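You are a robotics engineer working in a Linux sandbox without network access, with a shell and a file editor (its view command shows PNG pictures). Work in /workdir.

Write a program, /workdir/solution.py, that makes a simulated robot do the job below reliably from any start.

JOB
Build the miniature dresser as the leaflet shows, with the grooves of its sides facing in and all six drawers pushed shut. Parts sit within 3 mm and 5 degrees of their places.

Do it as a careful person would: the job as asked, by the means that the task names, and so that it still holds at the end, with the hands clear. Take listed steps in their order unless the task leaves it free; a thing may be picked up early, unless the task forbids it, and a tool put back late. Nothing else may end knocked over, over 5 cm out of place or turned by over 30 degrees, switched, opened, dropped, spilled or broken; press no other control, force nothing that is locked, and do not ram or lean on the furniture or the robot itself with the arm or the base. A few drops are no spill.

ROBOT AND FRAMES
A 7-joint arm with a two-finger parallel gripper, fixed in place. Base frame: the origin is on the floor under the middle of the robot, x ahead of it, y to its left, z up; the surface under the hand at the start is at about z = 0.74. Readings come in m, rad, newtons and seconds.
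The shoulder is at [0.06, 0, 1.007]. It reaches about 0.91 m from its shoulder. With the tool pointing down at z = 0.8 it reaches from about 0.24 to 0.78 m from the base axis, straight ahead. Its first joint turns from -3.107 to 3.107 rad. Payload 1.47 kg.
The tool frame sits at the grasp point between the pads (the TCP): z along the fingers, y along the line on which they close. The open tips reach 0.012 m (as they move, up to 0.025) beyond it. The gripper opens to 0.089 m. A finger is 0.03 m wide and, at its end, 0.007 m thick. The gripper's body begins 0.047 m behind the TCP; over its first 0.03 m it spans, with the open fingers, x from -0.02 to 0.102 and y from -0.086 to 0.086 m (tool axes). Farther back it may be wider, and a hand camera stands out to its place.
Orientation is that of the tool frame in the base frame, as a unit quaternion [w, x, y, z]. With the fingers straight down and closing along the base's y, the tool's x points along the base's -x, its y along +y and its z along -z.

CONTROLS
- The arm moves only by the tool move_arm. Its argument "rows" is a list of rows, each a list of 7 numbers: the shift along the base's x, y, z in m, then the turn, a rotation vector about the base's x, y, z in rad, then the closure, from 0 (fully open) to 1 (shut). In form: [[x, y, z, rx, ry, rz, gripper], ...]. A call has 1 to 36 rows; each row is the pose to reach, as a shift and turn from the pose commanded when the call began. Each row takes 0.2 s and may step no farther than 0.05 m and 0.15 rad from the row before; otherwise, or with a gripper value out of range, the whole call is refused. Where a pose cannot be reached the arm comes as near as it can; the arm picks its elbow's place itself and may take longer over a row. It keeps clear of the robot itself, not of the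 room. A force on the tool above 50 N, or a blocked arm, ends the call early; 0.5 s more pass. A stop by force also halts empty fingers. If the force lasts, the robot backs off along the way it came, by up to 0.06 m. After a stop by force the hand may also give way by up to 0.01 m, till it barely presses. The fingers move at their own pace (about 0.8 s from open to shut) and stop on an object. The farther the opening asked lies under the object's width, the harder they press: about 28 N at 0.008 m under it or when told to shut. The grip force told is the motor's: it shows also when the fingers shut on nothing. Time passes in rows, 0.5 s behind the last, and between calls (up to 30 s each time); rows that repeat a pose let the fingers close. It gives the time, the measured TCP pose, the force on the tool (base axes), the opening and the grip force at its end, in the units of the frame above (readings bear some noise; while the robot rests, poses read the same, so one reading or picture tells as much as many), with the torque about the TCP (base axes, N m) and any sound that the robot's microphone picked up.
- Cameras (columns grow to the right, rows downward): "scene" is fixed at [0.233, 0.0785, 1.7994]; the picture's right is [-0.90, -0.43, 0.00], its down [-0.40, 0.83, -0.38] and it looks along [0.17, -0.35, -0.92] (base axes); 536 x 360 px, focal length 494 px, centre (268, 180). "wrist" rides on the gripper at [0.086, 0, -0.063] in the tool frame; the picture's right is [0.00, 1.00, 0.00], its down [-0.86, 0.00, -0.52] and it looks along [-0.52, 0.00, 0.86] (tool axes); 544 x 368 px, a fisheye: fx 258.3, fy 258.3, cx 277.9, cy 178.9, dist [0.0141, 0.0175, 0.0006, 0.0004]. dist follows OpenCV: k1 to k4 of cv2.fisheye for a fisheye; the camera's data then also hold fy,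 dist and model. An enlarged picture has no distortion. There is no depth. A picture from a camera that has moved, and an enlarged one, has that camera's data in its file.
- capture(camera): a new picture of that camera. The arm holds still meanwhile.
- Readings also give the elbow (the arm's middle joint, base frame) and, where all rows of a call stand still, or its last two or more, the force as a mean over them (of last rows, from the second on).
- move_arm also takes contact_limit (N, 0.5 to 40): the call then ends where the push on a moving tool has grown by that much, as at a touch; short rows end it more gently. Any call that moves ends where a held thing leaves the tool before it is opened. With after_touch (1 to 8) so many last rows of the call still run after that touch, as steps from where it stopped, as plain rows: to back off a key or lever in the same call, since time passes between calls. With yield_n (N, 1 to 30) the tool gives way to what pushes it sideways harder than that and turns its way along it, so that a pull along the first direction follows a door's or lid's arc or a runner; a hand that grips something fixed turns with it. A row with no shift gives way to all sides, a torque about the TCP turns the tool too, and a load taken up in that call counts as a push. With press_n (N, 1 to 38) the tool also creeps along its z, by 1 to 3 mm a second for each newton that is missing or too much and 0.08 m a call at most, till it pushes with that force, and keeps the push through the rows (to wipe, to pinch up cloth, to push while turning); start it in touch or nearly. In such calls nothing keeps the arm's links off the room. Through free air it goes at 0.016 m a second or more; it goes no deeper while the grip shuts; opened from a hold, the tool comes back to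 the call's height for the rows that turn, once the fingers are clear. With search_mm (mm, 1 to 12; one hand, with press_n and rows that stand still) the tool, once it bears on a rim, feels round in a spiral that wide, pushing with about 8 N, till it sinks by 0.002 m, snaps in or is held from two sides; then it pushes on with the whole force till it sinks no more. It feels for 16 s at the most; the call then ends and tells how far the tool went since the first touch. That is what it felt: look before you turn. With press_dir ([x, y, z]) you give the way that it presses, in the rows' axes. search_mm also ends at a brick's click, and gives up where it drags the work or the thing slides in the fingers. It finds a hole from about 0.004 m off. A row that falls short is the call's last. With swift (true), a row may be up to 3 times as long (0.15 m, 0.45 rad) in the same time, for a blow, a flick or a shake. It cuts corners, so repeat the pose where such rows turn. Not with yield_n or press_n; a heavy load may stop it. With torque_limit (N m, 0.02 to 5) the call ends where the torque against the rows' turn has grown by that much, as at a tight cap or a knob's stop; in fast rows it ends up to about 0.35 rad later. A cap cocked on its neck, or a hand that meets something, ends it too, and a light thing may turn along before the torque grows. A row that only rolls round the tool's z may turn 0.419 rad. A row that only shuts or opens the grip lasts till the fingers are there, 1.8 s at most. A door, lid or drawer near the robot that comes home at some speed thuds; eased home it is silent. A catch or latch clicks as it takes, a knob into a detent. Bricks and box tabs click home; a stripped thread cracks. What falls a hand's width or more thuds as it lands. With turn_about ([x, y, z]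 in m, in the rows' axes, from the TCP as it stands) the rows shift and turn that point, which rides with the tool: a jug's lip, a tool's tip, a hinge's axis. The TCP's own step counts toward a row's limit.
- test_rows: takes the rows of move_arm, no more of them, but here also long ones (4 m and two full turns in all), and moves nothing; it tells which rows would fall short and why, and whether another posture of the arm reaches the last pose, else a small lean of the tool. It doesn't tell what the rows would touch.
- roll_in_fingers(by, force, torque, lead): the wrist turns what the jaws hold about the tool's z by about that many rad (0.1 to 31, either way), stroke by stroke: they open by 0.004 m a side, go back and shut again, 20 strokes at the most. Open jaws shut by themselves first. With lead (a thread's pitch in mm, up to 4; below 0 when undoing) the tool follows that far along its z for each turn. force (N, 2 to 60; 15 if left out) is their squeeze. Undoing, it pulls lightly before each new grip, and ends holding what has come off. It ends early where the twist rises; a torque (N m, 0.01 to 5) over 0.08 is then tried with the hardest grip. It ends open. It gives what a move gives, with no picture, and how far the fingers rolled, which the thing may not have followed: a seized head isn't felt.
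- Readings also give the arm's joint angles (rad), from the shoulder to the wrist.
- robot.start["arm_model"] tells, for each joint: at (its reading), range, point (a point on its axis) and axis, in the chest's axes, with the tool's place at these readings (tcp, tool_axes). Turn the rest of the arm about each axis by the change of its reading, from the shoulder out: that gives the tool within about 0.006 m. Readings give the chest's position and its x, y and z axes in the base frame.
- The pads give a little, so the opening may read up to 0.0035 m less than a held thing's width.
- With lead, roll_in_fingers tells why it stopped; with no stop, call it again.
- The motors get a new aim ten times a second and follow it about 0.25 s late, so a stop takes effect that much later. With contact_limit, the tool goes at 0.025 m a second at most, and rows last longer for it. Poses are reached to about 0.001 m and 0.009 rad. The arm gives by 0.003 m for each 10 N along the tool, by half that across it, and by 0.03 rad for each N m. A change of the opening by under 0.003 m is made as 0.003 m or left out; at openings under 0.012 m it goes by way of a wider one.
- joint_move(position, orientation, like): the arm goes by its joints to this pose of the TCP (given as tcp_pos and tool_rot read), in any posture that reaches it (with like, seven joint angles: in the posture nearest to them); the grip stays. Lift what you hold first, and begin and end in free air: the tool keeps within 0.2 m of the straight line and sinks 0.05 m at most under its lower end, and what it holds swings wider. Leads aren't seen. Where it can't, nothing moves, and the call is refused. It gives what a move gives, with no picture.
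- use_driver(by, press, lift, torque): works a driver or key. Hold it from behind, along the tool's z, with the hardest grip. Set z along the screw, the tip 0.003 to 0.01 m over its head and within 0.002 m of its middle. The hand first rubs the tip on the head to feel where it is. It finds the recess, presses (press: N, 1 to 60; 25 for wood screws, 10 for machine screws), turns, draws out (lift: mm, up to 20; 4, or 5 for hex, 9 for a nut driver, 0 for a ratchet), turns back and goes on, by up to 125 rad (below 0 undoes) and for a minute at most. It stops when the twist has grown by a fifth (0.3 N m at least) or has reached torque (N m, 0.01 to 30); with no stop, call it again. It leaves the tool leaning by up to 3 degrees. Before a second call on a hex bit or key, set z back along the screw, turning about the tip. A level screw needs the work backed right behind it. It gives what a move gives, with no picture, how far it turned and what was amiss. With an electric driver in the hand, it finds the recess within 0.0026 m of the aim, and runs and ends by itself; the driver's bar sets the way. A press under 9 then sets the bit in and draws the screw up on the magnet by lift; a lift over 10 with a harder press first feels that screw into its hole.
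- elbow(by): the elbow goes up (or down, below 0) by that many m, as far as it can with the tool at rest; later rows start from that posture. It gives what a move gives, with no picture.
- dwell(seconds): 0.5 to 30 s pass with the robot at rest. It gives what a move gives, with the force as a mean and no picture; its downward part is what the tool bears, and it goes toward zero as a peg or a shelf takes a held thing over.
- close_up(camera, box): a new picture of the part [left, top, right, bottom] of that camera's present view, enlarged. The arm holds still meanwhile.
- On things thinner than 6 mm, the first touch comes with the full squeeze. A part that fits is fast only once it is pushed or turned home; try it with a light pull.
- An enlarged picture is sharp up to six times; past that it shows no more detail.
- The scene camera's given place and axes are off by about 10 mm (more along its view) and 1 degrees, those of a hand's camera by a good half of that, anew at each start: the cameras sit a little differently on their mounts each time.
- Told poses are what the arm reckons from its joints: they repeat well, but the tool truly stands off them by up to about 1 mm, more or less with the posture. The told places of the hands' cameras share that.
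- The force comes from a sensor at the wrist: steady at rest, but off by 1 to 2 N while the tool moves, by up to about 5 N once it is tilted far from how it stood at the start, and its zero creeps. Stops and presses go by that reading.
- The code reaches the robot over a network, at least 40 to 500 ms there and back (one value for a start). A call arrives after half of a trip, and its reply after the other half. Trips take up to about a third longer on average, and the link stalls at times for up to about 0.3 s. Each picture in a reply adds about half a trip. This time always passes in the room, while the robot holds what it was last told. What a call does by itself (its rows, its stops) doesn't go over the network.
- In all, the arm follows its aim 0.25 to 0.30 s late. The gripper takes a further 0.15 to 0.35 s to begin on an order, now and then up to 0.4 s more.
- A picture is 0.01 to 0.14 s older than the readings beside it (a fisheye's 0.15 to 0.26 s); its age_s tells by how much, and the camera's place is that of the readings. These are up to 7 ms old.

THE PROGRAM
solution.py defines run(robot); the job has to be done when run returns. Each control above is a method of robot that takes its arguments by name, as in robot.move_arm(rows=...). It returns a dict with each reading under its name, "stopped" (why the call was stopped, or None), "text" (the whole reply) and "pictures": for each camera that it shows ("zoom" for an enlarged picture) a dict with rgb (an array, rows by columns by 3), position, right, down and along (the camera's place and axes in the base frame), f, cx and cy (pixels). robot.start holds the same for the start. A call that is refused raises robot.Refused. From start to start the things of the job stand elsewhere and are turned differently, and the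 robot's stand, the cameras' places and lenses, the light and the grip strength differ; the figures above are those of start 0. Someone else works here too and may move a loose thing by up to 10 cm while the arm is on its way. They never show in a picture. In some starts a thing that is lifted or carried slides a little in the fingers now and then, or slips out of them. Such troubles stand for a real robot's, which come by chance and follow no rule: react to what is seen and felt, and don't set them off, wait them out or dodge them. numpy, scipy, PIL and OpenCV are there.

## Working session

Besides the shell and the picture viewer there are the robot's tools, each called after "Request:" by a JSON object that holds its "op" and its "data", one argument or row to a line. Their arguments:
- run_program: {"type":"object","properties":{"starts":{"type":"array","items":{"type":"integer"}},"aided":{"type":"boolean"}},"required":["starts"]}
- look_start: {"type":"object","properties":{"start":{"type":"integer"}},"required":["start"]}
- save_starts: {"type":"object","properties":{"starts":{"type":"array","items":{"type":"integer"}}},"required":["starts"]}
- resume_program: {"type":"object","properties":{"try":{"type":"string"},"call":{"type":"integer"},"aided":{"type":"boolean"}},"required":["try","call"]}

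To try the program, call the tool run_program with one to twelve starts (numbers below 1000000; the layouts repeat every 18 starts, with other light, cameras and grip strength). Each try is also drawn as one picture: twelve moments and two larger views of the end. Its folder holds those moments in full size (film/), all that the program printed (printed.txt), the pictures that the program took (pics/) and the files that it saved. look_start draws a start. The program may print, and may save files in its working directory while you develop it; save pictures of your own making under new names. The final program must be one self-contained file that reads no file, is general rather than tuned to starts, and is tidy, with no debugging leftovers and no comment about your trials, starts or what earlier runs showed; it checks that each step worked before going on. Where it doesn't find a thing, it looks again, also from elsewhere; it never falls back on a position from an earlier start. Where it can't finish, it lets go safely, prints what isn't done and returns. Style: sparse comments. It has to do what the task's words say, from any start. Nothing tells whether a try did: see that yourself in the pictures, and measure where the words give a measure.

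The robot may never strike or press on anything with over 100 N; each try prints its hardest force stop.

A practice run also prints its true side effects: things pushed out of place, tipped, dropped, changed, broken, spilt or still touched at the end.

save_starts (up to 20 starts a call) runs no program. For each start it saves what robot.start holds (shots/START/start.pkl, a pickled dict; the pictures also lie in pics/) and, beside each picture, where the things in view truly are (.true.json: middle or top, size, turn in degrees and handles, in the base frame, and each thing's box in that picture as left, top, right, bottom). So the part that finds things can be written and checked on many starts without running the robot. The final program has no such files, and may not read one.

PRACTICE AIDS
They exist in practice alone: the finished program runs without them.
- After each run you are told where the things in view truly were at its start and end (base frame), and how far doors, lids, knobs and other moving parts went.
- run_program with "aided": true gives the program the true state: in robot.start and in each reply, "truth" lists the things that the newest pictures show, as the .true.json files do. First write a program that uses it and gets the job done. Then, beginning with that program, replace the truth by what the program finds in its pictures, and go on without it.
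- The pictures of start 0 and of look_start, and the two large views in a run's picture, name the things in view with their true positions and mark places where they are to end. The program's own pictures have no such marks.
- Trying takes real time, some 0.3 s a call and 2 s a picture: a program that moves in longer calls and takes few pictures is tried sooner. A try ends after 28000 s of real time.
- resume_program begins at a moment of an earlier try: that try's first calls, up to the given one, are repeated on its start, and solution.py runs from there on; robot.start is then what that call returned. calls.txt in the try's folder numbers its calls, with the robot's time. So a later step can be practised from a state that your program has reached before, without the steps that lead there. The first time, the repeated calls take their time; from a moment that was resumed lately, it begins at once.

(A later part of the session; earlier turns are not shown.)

```bash
cd /workdir; cat src/50_bench.py src/60_scout.py
```

```text
# ---------------------------------------------------------------- what stands where

class Bench:
    """The known parts, with clearance checks, routes and measurements."""

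    def __init__(self, robot):
        self.robot, self.arm = robot, Arm(robot)
        self.base, self.parts = Part(KINDS["base"], np.eye(4)), []
        self.held, self.hold, self.holders = None, np.eye(4), []
        self.floor, self.board_hue, self.leaflet = TABLE, None, leaflet(-330, 330, 105)

    @property
    def home(self):
        return self.base.pose

    @property
    def built(self):
        return [self.base] + [p for p in self.parts if p.slot]

    @property
    def loose(self):
        return [p for p in self.parts if not p.slot and p is not self.held]

    def cloud(self, *skip):
        """Points on everything that the hand may meet."""
        sheet = np.linspace(*self.leaflet.edges.swapaxes(0, 1), 40).reshape(-1, 3)
        return np.vstack([apply(self.home, sheet)] + [apply(p.pose, p.kind.bulk.skin) for p in [self.base] + self.parts
                                                      if p is not self.held and p not in skip])

    def clearance(self, body, pose, cloud):
        corners = apply(inv(self.home) @ pose, body.corners)
        return min(body.distance(apply(inv(pose), cloud)), corners[:, 2].min() / MM - self.floor,
                   DECK.depth(corners).min() / MM, self.leaflet.depth(corners).min() / MM)

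    def free(self, tool, cloud):
        """Clearance (mm) of the hand as it is now, and of what it holds, with the tool at this pose."""
        least = self.clearance(Hand.at(self.arm.opening), tool, cloud)
        return min(least, self.clearance(self.held.kind.bulk, tool @ self.hold, cloud)) if self.held else least

    # ------------------------------------------------------------ routes

    def perch(self, tool, joints, height, cloud):
        """A reachable pose at this height, over the given one or nearer to the robot, with a free way to it."""
        rise = self.home[2, 3] + height * MM - tool[2, 3]
        if rise <= 0:
            return tool, joints
        inward = np.r_[(self.arm.chain.shoulder - tool[:3, 3])[:2], 0]
        least = min(self.free(tool, cloud), 6) - 0.5
        for pull in (0, 0.3, 0.6, 1.0, -0.4):
            high = frame(pos=rise * (pull * inward / norm(inward) + [0, 0, 1])) @ tool
            posture = self.arm.chain.solve(high, joints)
            if posture is not None and np.abs(posture - joints).max() < 1.2 and all(
                    self.free(between(tool, high, s), cloud) > least for s in np.linspace(0.1, 1, 8)):
                return high, posture
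        return None

    def travel(self, goal, joints):
        """Rises as far as needed, swings over, and comes down to the goal."""
        arm, cloud = self.arm, self.cloud()
        if np.abs(joints - arm.joints).max() < 0.35 and all(
                self.free(between(arm.aim, goal, s), cloud) > 8 for s in np.linspace(0, 1, 8)):
            return arm.go(goal)
        for height in (40, 80, 120, 160, 200, 230, 260, 300, 340, 380):
            first, second = self.perch(arm.aim, arm.joints, height, cloud), self.perch(goal, joints, height, cloud)
            if not (first and second):
                continue
            way = [first[0], *arm.sweep(first[1], second[1]), second[0]]
            if all(self.free(pose, cloud) > 12 + 50 * s * (1 - s) for pose, s in zip(way, np.linspace(0, 1, len(way)))):
                if not arm.move((way[0], 30), *((pose, 48) for pose in way)):
                    raise Trouble(f"the arm was stopped on its way ({arm.stopped or 'out of reach'})")
                arm.repose(second[1])
                return arm.go(goal) if second[0] is not goal else None
        raise Trouble("there is no free way")

    def vantage(self, point, distance, side, lean):
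        """The tool's pose from which the camera looks at the point from this far."""
        rot = (self.home @ turn("z", side) @ DOWN @ turn("y", -lean))[:3, :3]
        return frame(rot, point - rot @ (CAMERA @ shift(z=distance))[:3, 3])

    def posture(self, goal):
        found = self.arm.chain.postures(goal)
        return min(found, key=lambda q: 4 * abs(q[2]) + np.abs(q - self.arm.joints).max()) if found else None

    def visit(self, goals):
        """Goes to the first of these poses that can be reached in free air."""
        cloud = self.cloud()
        for goal in goals:
            joints = self.posture(goal) if self.free(goal, cloud) > 15 else None
            if joints is not None and abs(joints[2]) < 0.5 and 0.8 < joints[3] < 2.8:
                try:
                    self.travel(goal, joints)
                    return True
                except Trouble:
                    pass
        return False

    def overlook(self, point, distance):
        """Brings the camera over a point, as upright as the reach allows and with little turning."""
        goals = [(tilt, self.vantage(point, distance, side, tilt - 31))
                 for tilt in (0, 10, 20, 30, 42) for side in range(0, 360, 30)]
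        goals.sort(key=lambda g: 5 * g[0] + gap(self.arm.aim, g[1])[1])
        return self.visit(goal for _, goal in goals)

    # ------------------------------------------------------------ measurements

    def covers(self, view, part):
        """The bodies that may hide this part in the view."""
        camera, eye, found = inv(view.pose), view.pose[:3, 3], []
        ray = part.centre - eye
        for other in ([] if part.kind is self.base.kind else [self.base]) + self.parts:
            share = np.clip((other.centre - eye) @ ray / (ray @ ray), 0, 1)
            if other is not part and (norm(eye + share * ray - other.centre)
                                      < other.kind.bulk.radius + share * part.kind.bulk.radius):
                found.append((other.kind.bulk, camera @ other.pose))
        if view.tool is not None:
            found.append((Hand.at(view.opening).fingers, camera @ view.tool))
        return found

    def fit(self, parts, views, pivot, sigma, search=True):
        """Fits these parts, as one rigid group, to the views; `motion` is how far they were off."""
        sigma = np.r_[spread(*sigma), [0.7 * MM] * 2 * len(views) * (len(views) > 1)]
        sights = [(view, part.kind.shape,
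                   lambda d, k=6 + 2 * i, a=inv(view.pose) @ pivot, b=inv(pivot) @ part.pose:
                   frame(pos=np.r_[d[k:k + 2], 0, 0, 0][:3]) @ a @ twist(d) @ b,
                   self.covers(view, part)) for i, view in enumerate(views) for part in parts]
        fit = Fit(sights, sigma, search=search)
        fit.motion = pivot @ twist(fit.d) @ inv(pivot)
        return fit

    def measure(self, part, views, sigma):
        """Fits one part, with its doubts given in the dresser's axes."""
        fit = self.fit([part], views, frame(self.home[:3, :3], part.centre), sigma)
        fit.pose = fit.motion @ part.pose
        return fit

    def calibrate(self):
        """Looks at the base from all round, to learn its pose and how the camera truly sits on the hand."""
        views, seen = [], []
        for side, lean in ((90, -28), (45, 12), (0, -25), (-45, 12), (-90, -28), (-135, -10), (135, -10), (180, -28)):
            if len(views) < 5 and self.visit([self.vantage(self.home[:3, 3], 240, side, lean)]):
                view = self.arm.look_at(self.base.corners, 20)
                fit = self.measure(self.base, [view], (7, 7, 5, 1, 1, 1.5))
                if fit.support > 0.55:
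                    views.append(view)
                    seen.append(apply(inv(view.pose) @ fit.pose, BASE.corners))
                    self.base.pose = level(between(self.home, fit.pose, 1 / len(views)))
        if len(views) < 3:
            raise Trouble("the base can't be seen well")
        home = self.home
        sigma = np.concatenate([spread(10, 10, 10, 0.1, 0.1, 3), spread(6, 6, 6, 0.7, 0.7, 0.7)]
                               + [spread(0.25, 0.25, 0.25, 0.04, 0.04, 0.04)] * len(views))
        sights = [(view, BASE, lambda d, v=view, k=12 + 6 * i:
                   inv(v.mounted(twist(d[6:12] + d[k:k + 6]))) @ home @ twist(d[:6]), self.covers(view, self.base))
                  for i, view in enumerate(views)]

        def misses(x):
            pixels = [v.pixels(apply(pose(x * sigma), BASE.corners)) - v.pixels(corners)
                      for (v, _, pose, _), corners in zip(sights, seen)]
            return np.r_[np.ravel(pixels), x]

        fit = Fit(sights, sigma, least_squares(misses, 0 * sigma).x * sigma, search=False)
        self.base.pose, self.arm.mount = home @ twist(fit.d[:6]), twist(fit.d[6:12])
        return fit


# ---------------------------------------------------------------- looking for the parts

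class Scout(Bench):
    """Finds the base and the loose parts."""

    STATIONS = ([(x, 5) for x in (-340, -155, 30, 215, 400)] + [(x, -150) for x in (400, 215, 30, -155, -340)],
                [(x, y) for x, y in zip(np.linspace(-420, 460, 12), itertools.cycle((40, -190)))])

    def find_base(self):
        arm, template = self.arm, Template(BASE, UPRIGHT)
        room, start = shift(z=WORKTOP - TABLE), arm.pose
        self.floor = min(275, (start[2, 3] - room[2, 3]) / MM - 45)
        views = [View(self.robot.start["pictures"]["scene"]), arm.view(self.robot.start["pictures"]["wrist"])]
        for angle in (35, -35, 70, -70, 110, -110, 0):
            guesses = [g for v in views for g in Chart([v], room, ((-300, 860), (-860, 860)), 4).find(template, 2)]
            for score, pose in sorted(guesses, key=lambda g: -g[0])[:3]:
                self.base.pose = pose
                if score > 0.28 and self.overlook(pose[:3, 3], 420) and self.confirm_base(template):
                    self.floor = ABOVE_ALL
                    return
            shoulder = frame(pos=arm.chain.shoulder)
            self.visit([shoulder @ turn("z", angle) @ inv(shoulder) @ start])
            views = [View(self.robot.capture(camera="scene")["pictures"]["scene"]), arm.look()]
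        raise Trouble("the dresser's base wasn't found")

    def confirm_base(self, template):
        view = self.arm.look_at(self.base.corners, 50)
        pose = Chart([view], self.home, ((-160, 160), (-160, 160))).find(template, 1)[0][1]
        fits = [self.measure(Part(self.base.kind, pose @ turn("z", angle)), [view], (2, 2, 5, 0.5, 0.5, 1.5))
                for angle in (0, 180)]
        best = max(fits, key=lambda f: f.support)
        if best.support > 0.68:
            self.base.pose = level(best.pose)
        return best.support > 0.68

    def survey(self, spots):
        views = []
        for x, y in spots:
            if self.overlook(apply(self.home, np.array([x, y, BOARD]) * MM), 310):
                if self.arm.opening < 85:
                    self.arm.grip(89)
                views.append(self.arm.look())
        return views

    def get_bearings(self, views):
        """Learns the board's hue in this light, and where the foot of the leaflet's white sheet stands."""
        board = np.random.default_rng(0).uniform(DECK.points.min(axis=0), DECK.points.max(axis=0), (500, 3))
        self.board_hue = np.median(self.hues(self.base, board, views), axis=0)
        x, y = np.meshgrid(np.arange(-400, 400, 4.0), np.arange(100, 170, 2.0))
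        points, votes = apply(self.home, np.stack([x, y, 0 * x + TABLE], axis=-1).reshape(-1, 3) * MM), 0
        for view in views:
            pixels = view.project(points).reshape(*x.shape, 2)
            _, green, blue = np.moveaxis(view.sample(pixels) + 4, -1, 0)
            white = (np.log(green / blue) < self.board_hue[1] - 0.12) & (green > 45)
            votes = votes + view.within(pixels) * np.where(white, 1, -1)
        columns = (votes > 0).sum(axis=0) > 1
        xs, feet = x[0, columns], y[(votes > 0).argmax(axis=0)[columns], 0]
        if len(xs) > 80:
            slope, foot = theilslopes(feet, xs, method="joint")[:2]
            xs = xs[np.abs(feet - foot - slope * xs) < 5]
            if np.ptp(xs) > 400:
                self.leaflet = leaflet(xs[0] - 10, xs[-1] + 10, (foot + slope * xs).min() - 4)

    # ------------------------------------------------------------ judging a guess

    def hues(self, part, points, views):
        """The hues that the views show at these points of a part."""
        colours = [np.zeros((0, 3))]
        for view in views:
            seen = apply(inv(view.pose) @ part.pose, points)
            pixels = view.pixels(seen)
            shown = view.within(pixels)
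            for body, pose in self.covers(view, part):
                back = inv(pose)
                shown &= ~body.hides(back[:3, 3], apply(back, seen))
            if shown.any():
                colours.append(view.sample(pixels[shown, None])[:, 0])
        return -np.diff(np.log(np.vstack(colours) + 4), axis=1)

    def likeness(self, part, views):
        """How well the part's picture agrees with its wood, from 0 to 1."""
        middle, doubt = part.kind.wood
        off = (self.hues(part, part.kind.shape.core, views) - self.board_hue - middle) / doubt
        return np.exp(-0.5 * (off ** 2).sum(axis=1)).sum() / max(1, len(off))

    def judge(self, part, views):
        """Fits a guess to the views, allowing for a tilt if need be, and gives its quality."""
        views = part.shown_in(views)
        if not views:
            return 0.0
        fit = self.measure(part, views, (2, 2, 2, 2, 2, 3))
        if fit.support < 0.65:
            tilted = self.measure(part, views, (2, 2, 3, 9, 9, 3))
            fit = tilted if tilted.support > fit.support + 0.08 else fit
        part.pose = fit.pose
        return (fit.support + fit.balance) / 2 * min(1.0, 0.5 + self.likeness(part, views))

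    def identify(self, part, views, margin=0.0):
        """Makes the part whichever of its look-alikes the views bear out best. True if it stays as it was."""
        kind, pose, options = part.kind, part.pose, []
        for part.kind, turned in itertools.product(kind.twins, kind.turns):
            part.pose = pose @ turned
            fit = self.measure(part, views, (1.2, 1.2, 1.2, 1.5, 1.5, 1.5))
            unchanged = part.kind is kind and any(np.allclose(turned, same) for same in kind.same)
            options.append((fit.evidence + margin * unchanged, unchanged, part.kind, fit.pose))
        _, unchanged, part.kind, part.pose = max(options, key=lambda o: o[0])
        return unchanged

    def inspect(self, part, views, doubtful):
        """Adds the views that a guess lacks: both faces of what stands on edge, a closer one of what is in doubt."""
        thin = part.pose[:3, np.argmin(part.kind.shape.high - part.kind.shape.low)]
        for normal in (thin, -thin) if abs(thin[2]) < 0.5 else ():
            rays = [v.pose[:3, 3] - part.centre for v in part.shown_in(views, 0.9)]
            if not any(0.28 < normal @ ray / norm(ray) < 0.7 for ray in rays):
                x, y, _ = normal @ self.home[:3, :3]
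                if self.visit(self.vantage(part.centre, 280, np.arctan2(x, -y) / DEG + swing, tilt - 31)
                              for tilt in (26, 18) for swing in (20, -20, 45, -45)):
                    views.append(self.arm.look_at(part.corners, 50))
        if doubtful and self.overlook(part.centre, 260):
            views.append(self.arm.look_at(part.corners, 25))

    # ------------------------------------------------------------ searching

    def lacking(self, kind):
        return sum(p.kind is kind for p in self.parts) < kind.count

    def overlaps(self, part):
        core = apply(part.pose, part.kind.shape.core)
        return any(np.mean([s.depth(apply(inv(other.pose), core)) < 2 * MM for s in other.kind.shape.solids], axis=1)
                   .sum() > 0.2 for other in [self.base] + self.parts if norm(other.centre - part.centre) < 0.1)

    def search(self, views, area):
        """Adds the parts that are lacking, as far as the views show them in the area."""
        chart = Chart(views, self.home, area, 2.5)
        for rests in (slice(0, 1), slice(1, None)):
            guesses = [Part(kind, pose) for kind in KINDS.values() if self.lacking(kind)
                       for rest in kind.rests[rests] for _, pose in chart.find(Template(kind.shape, *rest), 20)]
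            guesses = [(self.judge(part, views), part) for part in guesses
                       if not self.overlaps(part) and self.likeness(part, views) > 0.3]
            for quality, part in sorted(guesses, key=lambda g: -g[0]):
                if quality < 0.38 or self.overlaps(part) or not any(map(self.lacking, part.kind.twins)):
                    continue
                self.inspect(part, views, quality < 0.56)
                self.identify(part, part.shown_in(views))
                if self.lacking(part.kind) and self.judge(part, views) > 0.47:
                    self.parts.append(part)

    def review(self, centre=None):
        """Looks round a place, then everywhere, until it is known where each part lies."""
        self.floor, rounds = ABOVE_ALL, list(self.STATIONS)
        if centre is not None:
            x, y, _ = apply(inv(self.home), centre) / MM
            rounds.insert(0, np.clip([(x - 65, y + 40), (x + 65, y + 40), (x, y - 70)], (-440, -210), (480, 50)))
        for spots in rounds:
            views = self.survey(spots)
            if not views:
                continue
            if self.board_hue is None:
                self.get_bearings(views)
            for part in self.loose:
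                if part.shown_in(views, 0.95) and self.judge(part, views) < 0.45:
                    self.parts.remove(part)
            low, high = np.clip([np.min(spots, axis=0) - 150, np.max(spots, axis=0) + 150], (-560, -270), (580, 150))
            self.search(views, list(zip(low, high)))
            if not any(map(self.lacking, KINDS.values())):
                break
        self.floor = TABLE
```

```bash
cd /workdir; cat src/65_plan.py src/70_job.py
```

```text
# ---------------------------------------------------------------- choosing how to take and bring a part

class Pick:
    """A way to take a part: its pose (of those that look alike), the grasp, and the room at each finger."""

    def __init__(self, part, pose, grasp, room, cost):
        self.part, self.pose, self.grasp, self.room, self.cost = part, pose, grasp, room, cost
        self.tool, self.joints = pose @ grasp.pose, None


Way = collections.namedtuple("Way", "joints cost stop")


def tight(clearance):
    return max(0.0, 5 - clearance) ** 2 / 8


class Planner(Scout):
    def strain(self, poses):
        """A posture that carries the tool through these poses, with its cost; None if there is none."""
        best = None
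        for first in self.arm.chain.postures(poses[0]):
            path = [first] + [self.arm.chain.solve(pose, first) for pose in poses[1:]]
            if all(q is not None and np.abs(q - first).max() < 1.2 for q in path):
                cost = max(abs(q[2]) + 2 * max(0, 0.9 - q[3]) + 2 * max(0, q[3] - 2.7) + 2 * max(0, abs(q[6]) - 2.7)
                           for q in path)
                if best is None or cost < best.cost:
                    best = Way(first, cost, 0)
        return best

    def way_in(self, slot, part, grasp, need=0.5):
        """How to fit a part that is held like this; None if it can't be done."""
        cloud, first = self.cloud(part), self.home @ slot.approach @ grasp.pose
        shut, wide = Hand.at(grasp.width), Hand.at(grasp.width + 8)
        for stop in slot.stops:
            last = self.home @ slot.at(stop) @ grasp.pose
            coming = [between(first, last, s) for s in (0, 0.5, 1)]
            leaving = coming if slot.slides else [last @ shift(z=-back) for back in (0, 15, 35)]
            clear = min(self.clearance(hand, pose, cloud) for hand, poses in ((shut, coming), (wide, leaving))
                        for pose in poses)
            way = self.strain([first, last, shift(z=25) @ first]) if clear > need else None
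            if way:
                return Way(way.joints, way.cost + tight(clear) + 0.1 * (stop - slot.stops[0]), stop)
        return None

    def way_down(self, part, pose, grasp):
        """How to set down a part that is held like this; None if it can't be done."""
        cloud, tool = self.cloud(part), pose @ grasp.pose
        clear = min(self.clearance(Hand.at(grasp.width + more), tool @ shift(z=-back), cloud)
                    for more, back in ((0, 0), (8, 0), (8, 25)))
        return self.strain([shift(z=25) @ tool, tool, tool @ shift(z=-STANDOFF)]) if clear > 0.8 else None

    def raised(self, part, pose, grasp):
        """The grasp, moved up until the fingers clear what the part lies on; None if too little is left to hold."""
        rise = 1.7 - self.clearance(Hand.at(grasp.width), pose @ grasp.pose, np.zeros((0, 3)))
        if rise <= 0:
            return grasp
        moved = inv(pose) @ shift(z=rise) @ pose @ grasp.pose
        x, y, z = apply(inv(moved), part.kind.shape.points).T / MM
        held = (np.abs(x) < 14) & (y > grasp.width / 2 - 1.5) & (np.abs(z - tip(grasp.width) + 10) < 9)
        return Grasp(moved, grasp.width, grasp.cost + rise / 10) if held.sum() >= 5 else None

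    def picks(self, part, grasps):
        """The ways to take this part with a clear hand, whether in reach or not."""
        cloud, others = self.cloud(), self.cloud(part)
        for same, grasp in itertools.product(part.kind.same, grasps):
            pose = part.pose @ same
            grasp = (pose @ grasp.pose)[2, 2] < -0.6 and self.raised(part, pose, grasp)
            if not grasp:
                continue
            tool = pose @ grasp.pose
            clear, room = max((min(self.clearance(Hand.at(grasp.width + 2 * room), tool @ shift(z=-back), cloud)
                                   for back in (0, 25)), room) for room in (9, 7, 5, 3.5))
            clear = min(clear, self.clearance(Hand.at(grasp.width), tool, others))
            if clear > 1.5 and self.clearance(Hand.at(grasp.width + 4), tool, cloud) > 1:
                eye = (tool @ shift(z=-STANDOFF) @ CAMERA)[:3, 3]
                yield Pick(part, pose, grasp, room, grasp.cost + tight(clear) + 2 * self.hidden(part, eye))

    def hidden(self, part, eye):
        points = apply(part.pose, part.kind.shape.skin[::7])
        hidden = np.zeros(len(points), bool)
        for other in [self.base] + self.parts:
            if other is not part and norm(other.centre - part.centre) < 0.2:
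                back = inv(other.pose)
                hidden |= other.kind.shape.hides(apply(back, eye), apply(back, points))
        return hidden.mean()

    def choose(self, picks, onward):
        """The cheapest pick in reach for which there is a way onward."""
        best = None
        for pick in sorted(picks, key=lambda p: p.cost):
            if best and pick.cost >= best.cost:
                break
            way = self.strain([pick.tool @ shift(z=-STANDOFF), pick.tool, shift(z=25) @ pick.tool])
            then = way and onward(pick)
            if then:
                pick.joints, pick.cost = way.joints, pick.cost + way.cost + then.cost
                best = pick if best is None or pick.cost < best.cost else best
        return best

    def blockers(self, slot):
        """The loose parts that lie where a part would come in."""
        return [p for p in self.loose if any(
            slot.kind.bulk.distance(apply(inv(self.home @ pose) @ p.pose, p.kind.bulk.skin)) < 5
            for pose in (slot.approach, slot.at(slot.stroke)))]

    def plan(self, slot, parts):
        blockers = self.blockers(slot)
        picks = [pick for part in parts if all(b is part for b in blockers) for pick in self.picks(part, slot.kind.grasps)]
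        return self.choose(picks, lambda pick: self.way_in(slot, pick.part, pick.grasp))

    def free_places(self, part):
        """Spots on the open board, the handiest first."""
        taken = apply(inv(self.home), np.vstack([self.cloud(part)] + self.holders))[:, :2] / MM
        spots = np.array([(x, y) for x in range(-360, 391, 15) for y in range(-185, 61, 15) if abs(x) > 135 or y < -165])
        room = cKDTree(taken).query(spots)[0] - part.kind.bulk.radius / MM
        points = apply(self.home, np.c_[spots, 0 * room] * MM)
        cost = (8 * np.abs(norm(points[:, :2] - self.arm.chain.shoulder[:2], axis=1) - 0.48) + (45 - room).clip(0) / 20
                + norm(points - part.centre, axis=1))
        found = []
        for k in np.argsort(cost):
            if room[k] > 14 and len(found) < 6 and all(norm(spots[k] - other) > 50 for other in found):
                found.append(spots[k])
        return found

    def plan_move(self, slot, part):
        """A pick and a new resting pose from which the part is easier to fit, or is out of the way."""
        picks, was = list(self.picks(part, HANDLES[part.kind])), part.pose
        upness = max((was @ same)[2, 2] for same in part.kind.same)
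        rests = [rot for rot, lift in part.kind.rests if lift == 0 and rot[2, 2] > min(0.9, upness + 0.5)]
        for rot, spot in itertools.product(rests, self.free_places(part) if picks else ()):
            goals = []
            for yaw in range(0, 360, 30):
                part.pose = self.home @ shift(*spot) @ turn("z", yaw) @ resting(part.kind.shape, rot)
                if part.kind is not slot.kind or rot[2, 2] < 0.9:
                    goals.append((gap(was, part.pose)[1], part.pose))
                elif later := self.choose(self.picks(part, slot.kind.grasps), lambda pick: Way(None, 0, 0)):
                    goals.append((later.cost, part.pose))
            part.pose = was
            for _, goal in sorted(goals, key=lambda g: g[0]):
                if pick := self.choose(map(copy.copy, picks), lambda p: self.way_down(part, goal, p.grasp)):
                    return pick, goal
        return None


# ---------------------------------------------------------------- the job

class Builder(Planner):
    def __init__(self, robot):
        super().__init__(robot)
        self.pick, self.place = None, self.home

    # ------------------------------------------------------------ taking and setting down

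    def sight(self, part):
        """Measures a loose part from close by. False if it lies otherwise than was thought."""
        view, was = self.arm.look_at(part.corners, 11), part.pose
        fit = self.measure(part, [view], (3, 3, 1.5, 2, 2, 3))
        part.pose = fit.pose
        if fit.support < 0.52 or self.likeness(part, [view]) < 0.25:
            raise Trouble(f"the {part.kind.name} isn't where it was")
        if part.kind.name in ("side", "drawer") and not self.identify(part, [view], 6):
            return False
        part.pose = fit.pose
        return np.abs(part.corners - apply(was, part.kind.bulk.corners)).max() < 6 * MM

    def take(self, pick):
        """Picks a part up. False if it has to be planned anew."""
        arm, part, width = self.arm, pick.part, pick.grasp.width
        self.pick, part.pose = pick, pick.pose
        self.travel(pick.tool @ shift(z=-STANDOFF), pick.joints)
        arm.grip(width + 2 * pick.room)
        if not self.sight(part):
            return False
        pick.pose, pick.tool = part.pose, part.pose @ pick.grasp.pose
        if arm.move((pick.tool @ shift(z=-45), 10), (pick.tool, 5), touch=6):
            arm.grip(max(0.0, width - 9))
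            if abs(arm.opening - width) < 2.2:
                self.held, self.hold = part, inv(arm.pose) @ part.pose
                arm.go(shift(z=25) @ arm.aim, 5)
                self.check_hold()
                return True
            arm.grip(width + 2 * pick.room)
        arm.go(pick.tool @ shift(z=-STANDOFF), 8)
        raise Trouble(f"the fingers didn't get hold of the {part.kind.name}")

    def gripping(self):
        return abs(self.arm.opening - self.pick.grasp.width) < 2.6

    def check_hold(self, margin=10):
        """Measures how the held part sits in the fingers, and gives the picture."""
        part = self.held
        view = self.arm.look_at(apply(self.arm.pose @ self.hold, part.kind.shape.corners), margin)
        part.pose = view.tool @ self.hold
        fit = self.fit([part], [view], view.tool @ shift(z=12), (2, 0.4, 2, 0.6, 3, 1))
        if fit.support < 0.62 and self.gripping():
            slid = self.fit([part], [view], view.tool @ shift(z=12), (7, 0.5, 7, 1, 10, 1.5))
            fit = slid if slid.support > fit.support + 0.05 else fit
        if fit.support < 0.45 or not self.gripping():
            raise Trouble(f"the {part.kind.name} isn't seen in the fingers")
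        part.pose = fit.motion @ part.pose
        self.hold = inv(view.tool) @ part.pose
        return view

    def let_go(self, back=STANDOFF):
        part, self.held = self.held, None
        part.pose = self.arm.pose @ self.hold
        self.arm.grip(self.pick.grasp.width + 8)
        if back:
            self.arm.go(self.arm.aim @ shift(z=-back), 8)

    def set_down(self, pose):
        tool = pose @ inv(self.hold)
        way = self.strain([shift(z=25) @ tool, tool])
        if not way:
            raise Trouble("the place is out of reach")
        self.travel(shift(z=25) @ tool, way.joints)
        self.arm.move((shift(z=5) @ tool, 4), (shift(z=-1.5) @ tool, 1), touch=4)
        self.let_go()

    def make_room(self, slot):
        """Moves a part to a free place, to take it better or to get it out of the way."""
        wanted = [p for p in self.loose if p.kind is slot.kind]
        centres = [p.centre for p in wanted] + [(self.home @ slot.approach)[:3, 3]]
        blockers = self.blockers(slot)

        def rank(part):
            return 0.05 * part.moves - (part in blockers) + min(norm(part.centre - c) for c in centres)

        for part in sorted((p for p in self.loose if p.kind in HANDLES and rank(p) < 0.2), key=rank):
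            if found := self.plan_move(slot, part):
                if self.take(found[0]):
                    part.moves += 1
                    self.set_down(found[1])
                return
        raise Trouble(f"no {slot.kind.name} can be brought to its place")

    # ------------------------------------------------------------ fitting

    def locate(self, view, slot):
        """The dresser's pose as this view has it, which cancels the errors of the arm and the camera."""
        parts = [p for p in self.built if p.slot is not slot]
        fit = self.fit(parts, [view], self.home @ slot.at(slot.stroke / 2), (0.8, 0.8, 0.5, 0.1, 0.1, 0.2))
        return fit.motion @ self.home if fit.support > 0.45 else self.home

    def tool_for(self, pose):
        return self.place @ pose @ inv(self.hold)

    def line_up(self, slot):
        for _ in range(4):
            self.place = self.locate(self.check_hold(14), slot)
            goal = self.tool_for(slot.at(slot.stroke + 2.5))
            length, angle = gap(self.arm.pose, goal)
            self.arm.move((goal, 3), touch=6)
            if length < 2.5 and angle < 1.2:
                return

    def push_in(self, slot, stop):
        """Lines the held part up and feeds it in, backing out for another try where it catches."""
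        arm, nudge = self.arm, np.zeros(3)
        for _ in range(4):
            self.line_up(slot)
            legs = ((slot.stroke - 5, 1), (stop + 2, 2.5), (stop if slot.slides else -1.5, 1))
            arm.move(*((self.tool_for(shift(*nudge) @ slot.at(out)), pace) for out, pace in legs), touch=7)
            push = arm.force @ self.home[:3, :3]
            self.check_hold()
            out = slot.out @ (inv(self.place) @ self.held.pose - slot.seat)[:3, 3] / MM
            if out < stop + (5 if slot.slides else 1.2):
                return out
            nudge = np.clip(nudge + 0.12 * (push - slot.out * (push @ slot.out)), -1, 1)
            arm.go(shift(*(self.home[:3, :3] @ slot.out * (slot.stroke + 5 - out))) @ arm.aim, 2.5)
        raise Trouble(f"the {slot.name} doesn't go in")

    def shut(self, slot, out, beyond):
        """Pushes a shelf or drawer home with the fingertips."""
        arm, opening = self.arm, 22
        height, lean = (11, 15) if slot.kind.name == "drawer" else (-4, 10)

        def pusher(out):
            return self.place @ slot.at(out) @ shift(0, -24, height) @ DOWN @ turn("y", -lean) @ shift(15, 0, -tip(opening))

        arm.grip(opening)
        arm.go(pusher(out + 4), 5)
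        arm.move((pusher(min(out, 3)), 2.5), (pusher(-beyond), 1), touch=9)
        arm.go(shift(*(self.home[:3, :3] @ [0, -28, 30])) @ arm.aim, 10)
        arm.grip(72)

    def examine(self, part):
        """How a fitted part stands against the rest of the dresser: its offset (mm) and its angle (degrees)."""
        slot = part.slot
        sigma = (0.6, 3, 0.5, 0.6, 0.6, 1) if slot.slides else (1.5, 1.5, 1.5, 1.5, 1.5, 1)
        for lean in (None, 12):
            part.pose = self.home @ slot.seat
            if lean and not self.visit(self.vantage(part.centre, 230, side, lean) for side in (0, 30, -30, 60, -60)):
                break
            view = self.arm.look_at(part.corners, 14)
            place = self.locate(view, slot)
            part.pose = place @ slot.seat
            fit = self.measure(part, [view], sigma)
            pose = inv(place) @ fit.pose
            part.pose = self.home @ (pose if gap(pose, slot.seat)[1] > 0.8 else slot.seat)
            if fit.support > 0.5:
                middle = part.kind.shape.middle
                return (apply(pose, middle) - apply(slot.seat, middle)) / MM, gap(pose, slot.seat)[1]
        self.parts.remove(part)
        raise Trouble(f"the {slot.name} isn't seen in its place")

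    def install(self, slot):
        part = self.held
        way = self.way_in(slot, part, Grasp(inv(self.hold), self.pick.grasp.width), -1)
        if not way:
            raise Trouble(f"the {slot.name} can't be fitted as it is held")
        self.place = self.home
        self.travel(self.tool_for(slot.approach), way.joints)
        out, beyond = self.push_in(slot, way.stop), 0.5
        part.slot = slot
        self.let_go(0 if slot.slides else STANDOFF)
        if slot.slides:
            self.arm.go(shift(*(self.home[:3, :3] @ [0, -27, 0])) @ self.arm.aim, 8)
        for _ in range(3):
            if slot.slides:
                self.shut(slot, out, beyond)
            offset, angle = self.examine(part)
            out = offset @ slot.out
            if not slot.slides or out < 1.3:
                break
            beyond += min(out, 1.5)
        if norm(offset) > 3 or angle > 5:
            part.slot = None
            raise Trouble(f"the {slot.name} doesn't sit in its place")

    # ------------------------------------------------------------ the steps

    def filled(self, slot):
        return any(p.slot is slot for p in self.parts)

    def step(self, slot):
        if not self.held:
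            pick = self.plan(slot, [p for p in self.loose if p.kind is slot.kind])
            if not pick:
                return self.make_room(slot)
            if not self.take(pick):
                return None
        return self.install(slot)

    def recover(self):
        """Puts back what is still held, and looks again where things may have changed."""
        if self.held and self.gripping():
            self.set_down(self.pick.pose)
        elif self.held:
            self.held.pose = self.arm.pose @ self.hold
            self.parts.remove(self.held)
            self.held = None
        pick, self.pick = self.pick, None
        self.review(pick and pick.part.centre)

    def build(self):
        self.find_base()
        self.calibrate()
        self.review()
        self.holders = [p.corners for p in self.parts if p.kind.name != "drawer"]
        self.assemble()

    def assemble(self):
        for slot in SLOTS:
            troubled = False
            for _ in range(10):
                if self.filled(slot):
                    break
                try:
                    if troubled:
                        self.recover()
                    troubled = False
                    self.step(slot)
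                except Trouble as trouble:
                    print(f"{slot.name}: {trouble}")
                    troubled = True
            if not self.filled(slot):
                raise Trouble(f"the {slot.name} couldn't be fitted")
            self.pick = None
```

```bash
cd /workdir; cat dev/wrap.py dev/resume.py dev/load.py; ls runs runs/014_start49 | head -80
```

```text
# ---- development only
import time, pickle, os, traceback, builtins
np.set_printoptions(precision=2, suppress=True, linewidth=250)
RESUME = None; LOG = []; SPY = [None]; COUNT = [0]; FITS = {}; MARKS = {}; SAVE = [True]
def log(*a):
    if SPY[0] is None: return
    with open('log.txt', 'a') as f: builtins.print(*a, file=f)
def print(*a):
    builtins.print(f'@{SPY[0].n}' if SPY[0] else '', *a); log('!!', *a)
class Spy:
    def __init__(self, robot):
        self.r, self.start, self.Refused, self.n, self.truth = robot, robot.start, robot.Refused, 0, robot.start.get('truth')
        self.pics, self.clock = 0, 0
    def __getattr__(self, name):
        f = getattr(self.r, name)
        def call(**k):
            r = f(**k); self.n += 1; self.clock = r.get('clock', self.clock)
            if r.get('truth') is not None and r.get('pictures'): self.truth = r['truth']
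            if r.get('pictures'):
                self.pics += 1
                for p in r['pictures'].values(): p['index'] = self.pics
            if 'tcp_pos' in r and (name != 'dwell' or r['stopped']):
                log(f"  [{self.n}] {name} rows={len(k.get('rows', []))} lim={k.get('contact_limit')} t={r['clock']:.1f} p={np.array(r['tcp_pos'])*1000} F={np.array(r['wrist_force'])} w={r['gripper_width']*1000:.1f} q={np.array(r['joint angles'])} {('STOP ' + r['stopped']) if r['stopped'] else ''}")
            if 'tcp_pos' in r:
                extra = [l for l in r['text'].splitlines() if l.split(':')[0] not in r]
                if extra: log('       TEXT', extra)
            return r
        return call
def overlay(fit, tag):
    ims = {}
    for (view, shape, seen, covers), t in zip(fit.sights, getattr(fit, 'traces', [])):
        im = ims.setdefault(id(view), np.ascontiguousarray(view.rgb[..., ::-1]))
        for p in view.pixels(apply(seen(fit.d), t.points)):
            cv2.circle(im, tuple(np.int32(p * 16)), 14, (0, 255, 0), -1, cv2.LINE_AA, 4)
    for k, im in enumerate(ims.values()):
        cv2.putText(im, f'{tag} {fit.support:.2f}', (4, 530), 0, 0.6, (0, 255, 255), 2)
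        cv2.imwrite(f'fit_{COUNT[0]:03d}_{k}.jpg', im, [1, 80])
_fit = Bench.fit
def fit_logged(self, parts, views, pivot, sigma, search=True):
    f = _fit(self, parts, views, pivot, sigma, search)
    if not SAVE[0] or SPY[0] is None: return f
    COUNT[0] += 1
    tag = parts[0].kind.name + ('+' if len(parts) > 1 else '') + (' held' if parts[0] is self.held else '')
    log(f"  fit {COUNT[0]} @{SPY[0].n} {tag}: d={f.d[:3]/MM}{f.d[3:6]/DEG} err={f.error[:3]/MM}{f.error[3:6]/DEG} sup={f.support:.2f} bal={f.balance:.2f} ev={f.evidence:.0f} n={f.count}")
    overlay(f, tag)
    FITS[COUNT[0]] = dict(world=world(self), parts=[([self.base] + self.parts).index(p) if p in [self.base] + self.parts else (p.kind.name, p.pose) for p in parts],
                          views=[(v.index, v.tool, v.opening, v.pose) for v in views], pivot=pivot, sigma=sigma, search=search, d=f.d)
    return f
Bench.fit = fit_logged
def world(b):
    return dict(home=b.home, mount=b.arm.mount, hold=b.hold, held=b.parts.index(b.held) if b.held in b.parts else None, hue=b.board_hue, holders=b.holders, leaflet=b.leaflet.points / MM,
                parts=[(p.kind.name, p.pose, SLOTS.index(p.slot) if p.slot else None) for p in b.parts], closure=b.arm.closure, aim=b.arm.aim)
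def restore(b, w):
    b.base.pose, b.arm.mount, b.hold, b.parts, b.board_hue, b.holders = w['home'], w['mount'], w['hold'], [], w['hue'], w['holders']
    for name, pose, slot in w['parts']:
        b.parts.append(Part(KINDS[name], pose)); b.parts[-1].slot = None if slot is None else SLOTS[slot]
    p = w['leaflet']; b.leaflet = leaflet(p[:, 0].min(), p[:, 0].max(), p[:, 1].min())
    b.held = None if w['held'] is None else b.parts[w['held']]
    b.arm.closure, b.arm.aim = w['closure'], w['aim']
_vi = View.__init__
def view_init(self, picture, *a, **k):
    _vi(self, picture, *a, **k); self.index = picture.get('index', 0)
View.__init__ = view_init
def brief(b, p):
    m = inv(b.home) @ p.pose; return f'{p.kind.name}{np.round(apply(m, p.kind.shape.middle) / MM)}{np.round(rotvec(m) / DEG)}'
def traced(cls, name, before=None, after=None, quiet=False):
    f = getattr(cls, name)
    def g(self, *a, **k):
        if SPY[0] is None: return f(self, *a, **k)
        if before: before(self, *a, **k)
        old = SAVE[0]; SAVE[0] = old and not quiet
        try: r = f(self, *a, **k)
        finally: SAVE[0] = old
        if after: after(self, r, *a, **k)
        return r
    setattr(cls, name, g)
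def dump(): pickle.dump(dict(fits=FITS, marks=MARKS, reviews=REVIEWS), open('log.pkl', 'wb'))
REVIEWS = []
def mark(b, slot):
    MARKS[SPY[0].n] = world(b); log(f'== {slot.name} mark {SPY[0].n} t={SPY[0].clock:.0f}')
traced(Builder, 'step', before=mark)
traced(Builder, 'take', before=lambda b, p: log('  take', brief(b, p.part), f'cost {p.cost:.2f} room {p.room} g', np.round(p.grasp.pose[:3, 3] / MM), np.round(p.grasp.pose[:3, 2], 2), p.joints))
traced(Builder, 'make_room', before=lambda b, s: print('make room', s.name))
traced(Builder, 'set_down', before=lambda b, p: log('  set down', (inv(b.home) @ p)[:3, 3] / MM))
traced(Builder, 'push_in', after=lambda b, r, s, stop: log(f'  pushed in: out {r:.2f} stop {stop}'))
traced(Builder, 'examine', after=lambda b, r, p: log(f'  EXAMINED {p.slot.name}', r[0], f'{r[1]:.1f}'))
traced(Scout, 'judge', quiet=True, after=lambda b, r, p, v: r > 0.38 and log(f'    judge {brief(b, p)} {r:.2f} views {len(p.shown_in(v))} like {b.likeness(p, v):.2f}'))
traced(Scout, 'identify', quiet=True, after=lambda b, r, p, v, *a: log(f'    identify {brief(b, p)} same={r}'))
traced(Scout, 'search', before=lambda b, v, a: REVIEWS.append(dict(world=world(b), area=a)),
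       after=lambda b, r, v, a: (REVIEWS[-1].update(views=[(x.index, x.tool, x.opening, x.pose) for x in v], after=world(b)), log('  FOUND', len(b.parts), *(brief(b, p) for p in b.loose))))
traced(Scout, 'get_bearings', after=lambda b, r, v: log('  bearings', b.board_hue, b.leaflet.points.min(axis=0) / MM, b.leaflet.points.max(axis=0) / MM))
traced(Bench, 'calibrate', after=lambda b, f: log('  calib', f.d[6:9] / MM, f.d[9:12] / DEG, f'{f.support:.2f}', b.home[:3, 3] / MM, rotvec(b.home) / DEG))
traced(Arm, 'repose', before=lambda a, j: np.abs(j - a.joints).max() > 0.3 and log('   planned', j))
traced(Arm, 'move', after=lambda a, r, *l, **k: r and (gap(a.aim, a.pose)[0] > 1.3 or gap(a.aim, a.pose)[1] > 0.7) and log('   OFF', (a.pose - a.aim)[:3, 3] / MM, gap(a.aim, a.pose)[1]))
def true_pose(t):
    name = t['name'].split()[-1]; P = frame(pos=t['centre']) @ turn('z', t['yaw'])
    if name == 'back': P = P @ turn('x', 3)
    return Part(KINDS[name], P @ frame(pos=-KINDS[name].bulk.middle))
def from_truth(b, truth):
    for t in truth:
        p = true_pose(t)
        if all(norm(p.centre - q.centre) > 0.02 for q in b.parts): b.parts.append(p)
def base_from_truth(truth):
    for name, off in (('dresser top', (175, 155)), ('gallery rail', (335, 137)), ('dresser divider', (215, 52))):
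        for t in truth:
            if t['name'] == name: return frame(pos=(*t['centre'][:2], 0.769)) @ turn('z', t['yaw']) @ shift(*off)
def main(b):
    if RESUME: b.assemble()
    else: b.build()
def run(robot):
    spy = SPY[0] = Spy(robot)
    if RESUME: spy.start = {**spy.start, **spy.dwell(seconds=0.5)}; spy.start['pictures'] = spy.capture(camera='wrist')['pictures']
    b = Builder(spy)
    try:
        if RESUME: restore(b, pickle.loads(RESUME))
        main(b)
    except Exception: print(traceback.format_exc()[-700:])
    print('filled', sum(map(b.filled, SLOTS)), 't', spy.clock); dump()
import sys,pickle
run,call=sys.argv[1],int(sys.argv[2])
w=pickle.load(open(f'/workdir/runs/{run}/log.pkl','rb'))['marks'][call]
open('/workdir/solution.py','a').write(f'\nRESUME = {pickle.dumps(w)!r}\n')
import sys,pickle,json,time,glob
sys.path.insert(0,'/workdir')
from solution import *
import solution
from PIL import Image
def pics(run):
    out=[]
    for f in sorted(glob.glob(f'/workdir/runs/{run}/pics/*.png')):
        if '/000_' in f or f.count('.')>1: continue
        d=json.load(open(f[:-4]+'.json')); d['rgb']=np.array(Image.open(f).convert('RGB')); d['file']=f; out.append(d)
    return out
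def views(run, items):
    P=pics(run); vs=[]
    for index,tool,opening,pose in items:
        v=View(P[index-1],tool,opening); v.pose=pose; v.file=P[index-1]['file']; vs.append(v)
    return vs
def bench(start, cls=None):
    class R: pass
    R.start=pickle.load(open(f'/workdir/shots/{start%18}/start.pkl','rb'))
    return (cls or Builder)(R)
runs:
002_start1
003_start0
004_start13
005_start13
006_start14
007_start13
008_start3
009_start3
010_start3
011_start3
012_start3
013_start18
013_start20
013_start21
013_start22
013_start26
013_start31
014_start36
014_start40
014_start44
014_start46
014_start49
014_start51

runs/014_start49:
calls.txt
film
film.png
fit_001_0.jpg
fit_002_0.jpg
fit_003_0.jpg
fit_004_0.jpg
fit_005_0.jpg
fit_006_0.jpg
fit_007_0.jpg
fit_008_0.jpg
fit_009_0.jpg
fit_010_0.jpg
fit_011_0.jpg
fit_012_0.jpg
fit_013_0.jpg
fit_014_0.jpg
fit_015_0.jpg
fit_016_0.jpg
fit_017_0.jpg
fit_018_0.jpg
fit_019_0.jpg
fit_020_0.jpg
fit_021_0.jpg
fit_022_0.jpg
fit_023_0.jpg
fit_024_0.jpg
fit_025_0.jpg
fit_026_0.jpg
fit_027_0.jpg
fit_028_0.jpg
fit_029_0.jpg
fit_030_0.jpg
fit_031_0.jpg
fit_032_0.jpg
fit_033_0.jpg
fit_034_0.jpg
fit_035_0.jpg
fit_036_0.jpg
fit_037_0.jpg
fit_038_0.jpg
fit_039_0.jpg
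fit_040_0.jpg
fit_041_0.jpg
fit_042_0.jpg
fit_043_0.jpg
fit_044_0.jpg
fit_045_0.jpg
fit_046_0.jpg
fit_047_0.jpg
fit_048_0.jpg
fit_049_0.jpg
fit_050_0.jpg
fit_051_0.jpg
```

```bash
cd /workdir; grep -n '==\|!!\|pushed in\|EXAMINED' runs/014_start49/log.txt | cut -c1-150 | head -70
```

```text
128:== left side mark 98 t=218
148:  pushed in: out -0.53 stop 0
153:  EXAMINED left side [ 0.14  0.1  -0.32] 0.4
154:== right side mark 121 t=257
177:  pushed in: out -0.56 stop 0
182:  EXAMINED right side [-0.13 -0.03 -0.68] 0.1
183:== divider mark 147 t=301
205:  pushed in: out -0.45 stop 0
210:  EXAMINED divider [-0.53 -0.01 -0.48] 0.2
211:== back mark 174 t=352
279:!! back: the back doesn't go in
297:== back mark 248 t=467
323:  pushed in: out -0.51 stop 0
328:  EXAMINED back [-0.01  0.02  0.43] 0.3
329:== top mark 273 t=511
352:  pushed in: out -0.07 stop 0
357:  EXAMINED top [-0.16 -0.17 -0.31] 0.3
358:== lower left shelf mark 299 t=554
381:  pushed in: out 17.88 stop 17
391:  EXAMINED lower left shelf [0.34 0.03 0.01] 0.3
392:== lower right shelf mark 331 t=615
414:  pushed in: out 17.42 stop 17
424:  EXAMINED lower right shelf [0.14 0.68 0.11] 0.3
425:== upper left shelf mark 363 t=677
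449:  pushed in: out 16.85 stop 17
459:  EXAMINED upper left shelf [-0.11 -0.55  0.15] 0.2
460:== upper right shelf mark 397 t=751
482:  pushed in: out 17.33 stop 17
492:  EXAMINED upper right shelf [-0.15 -2.36  0.38] 0.2
500:  EXAMINED upper right shelf [-0.49 -0.33  0.09] 0.3
501:== bottom left drawer mark 436 t=824
524:  pushed in: out 23.25 stop 23
534:  EXAMINED bottom left drawer [-0.05  1.54 -0.2 ] 0.5
535:== bottom right drawer mark 468 t=888
564:  pushed in: out 23.69 stop 23
574:  EXAMINED bottom right drawer [-0.12  0.74 -0.35] 0.3
575:== middle left drawer mark 504 t=968
598:  pushed in: out 22.77 stop 23
608:  EXAMINED middle left drawer [-0.48  0.66  0.53] 0.5
609:== middle right drawer mark 536 t=1034
634:  pushed in: out 23.53 stop 23
644:  EXAMINED middle right drawer [ 0.34 -0.37  0.41] 0.5
645:== upper left drawer mark 569 t=1101
655:!! upper left drawer: the drawer isn't where it was
664:== upper left drawer mark 587 t=1135
686:  pushed in: out 23.40 stop 23
696:  EXAMINED upper left drawer [-0.1  -3.6  -0.67] 0.3
704:  EXAMINED upper left drawer [-0.07 -3.44 -0.59] 0.3
712:  EXAMINED upper left drawer [-0.04 -3.34 -0.51] 0.2
713:!! upper left drawer: the upper left drawer doesn't sit in its place
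789:== upper left drawer mark 738 t=1425
812:  pushed in: out 23.21 stop 23
825:!! upper left drawer: the upper left drawer isn't seen in its place
897:== upper left drawer mark 881 t=1704
898:!! make room upper left drawer
899:!! upper left drawer: no drawer can be brought to its place
968:== upper left drawer mark 978 t=1898
969:!! make room upper left drawer
970:!! upper left drawer: no drawer can be brought to its place
1015:== upper left drawer mark 1052 t=2033
1016:!! make room upper left drawer
1017:!! upper left drawer: no drawer can be brought to its place
1073:== upper left drawer mark 1139 t=2196
1074:!! make room upper left drawer
1075:!! upper left drawer: no drawer can be brought to its place
1119:== upper left drawer mark 1213 t=2332
1120:!! make room upper left drawer
1121:!! upper left drawer: no drawer can be brought to its place
1166:== upper left drawer mark 1287 t=2466
1167:!! make room upper left drawer
```

```bash
cd /workdir; grep -n '==\|!!\|pushed in\|EXAMINED' runs/014_start44/log.txt | cut -c1-150 | head -40; cat runs/014_start44/printed.txt | tail -30 | cut -c1-300
```

```text
139:== left side mark 109 t=216
162:  pushed in: out -0.25 stop 0
167:  EXAMINED left side [-0.01  0.24 -0.29] 0.3
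168:== right side mark 135 t=261
191:  pushed in: out -0.60 stop 0
196:  EXAMINED right side [ 0.29  0.09 -0.41] 0.2
197:== divider mark 161 t=302
221:  pushed in: out -0.02 stop 0
226:  EXAMINED divider [-0.36 -0.11 -0.36] 0.2
227:== back mark 188 t=345
238:!! back: there is no free way
253:== back mark 212 t=382
323:!! back: the back doesn't go in
325:!! back: the place is out of reach
327:!! back: the place is out of reach
329:!! back: the place is out of reach
331:!! back: the place is out of reach
333:!! back: the place is out of reach
335:!! back: the place is out of reach
337:!! back: the place is out of reach
339:!! back: the place is out of reach
340:!! Traceback (most recent call last):
354:!! filled 3 t 457.3
@198 back: there is no free way
@269 back: the back doesn't go in
@269 back: the place is out of reach
@269 back: the place is out of reach
@269 back: the place is out of reach
@269 back: the place is out of reach
@269 back: the place is out of reach
@269 back: the place is out of reach
@269 back: the place is out of reach
@269 back: the place is out of reach
@269 Traceback (most recent call last):
  File "solution.py", line 1622, in run
    main(b)
    ~~~~^^^
  File "solution.py", line 1615, in main
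    else: b.build()
          ~~~~~~~^^
  File "solution.py", line 1484, in build
    self.assemble()
    ~~~~~~~~~~~~~^^
  File "solution.py", line 1501, in assemble
    raise Trouble(f"the {slot.name} couldn't be fitted")
<run_path>.Trouble: the back couldn't be fitted

@269 filled 3 t 457.3
```

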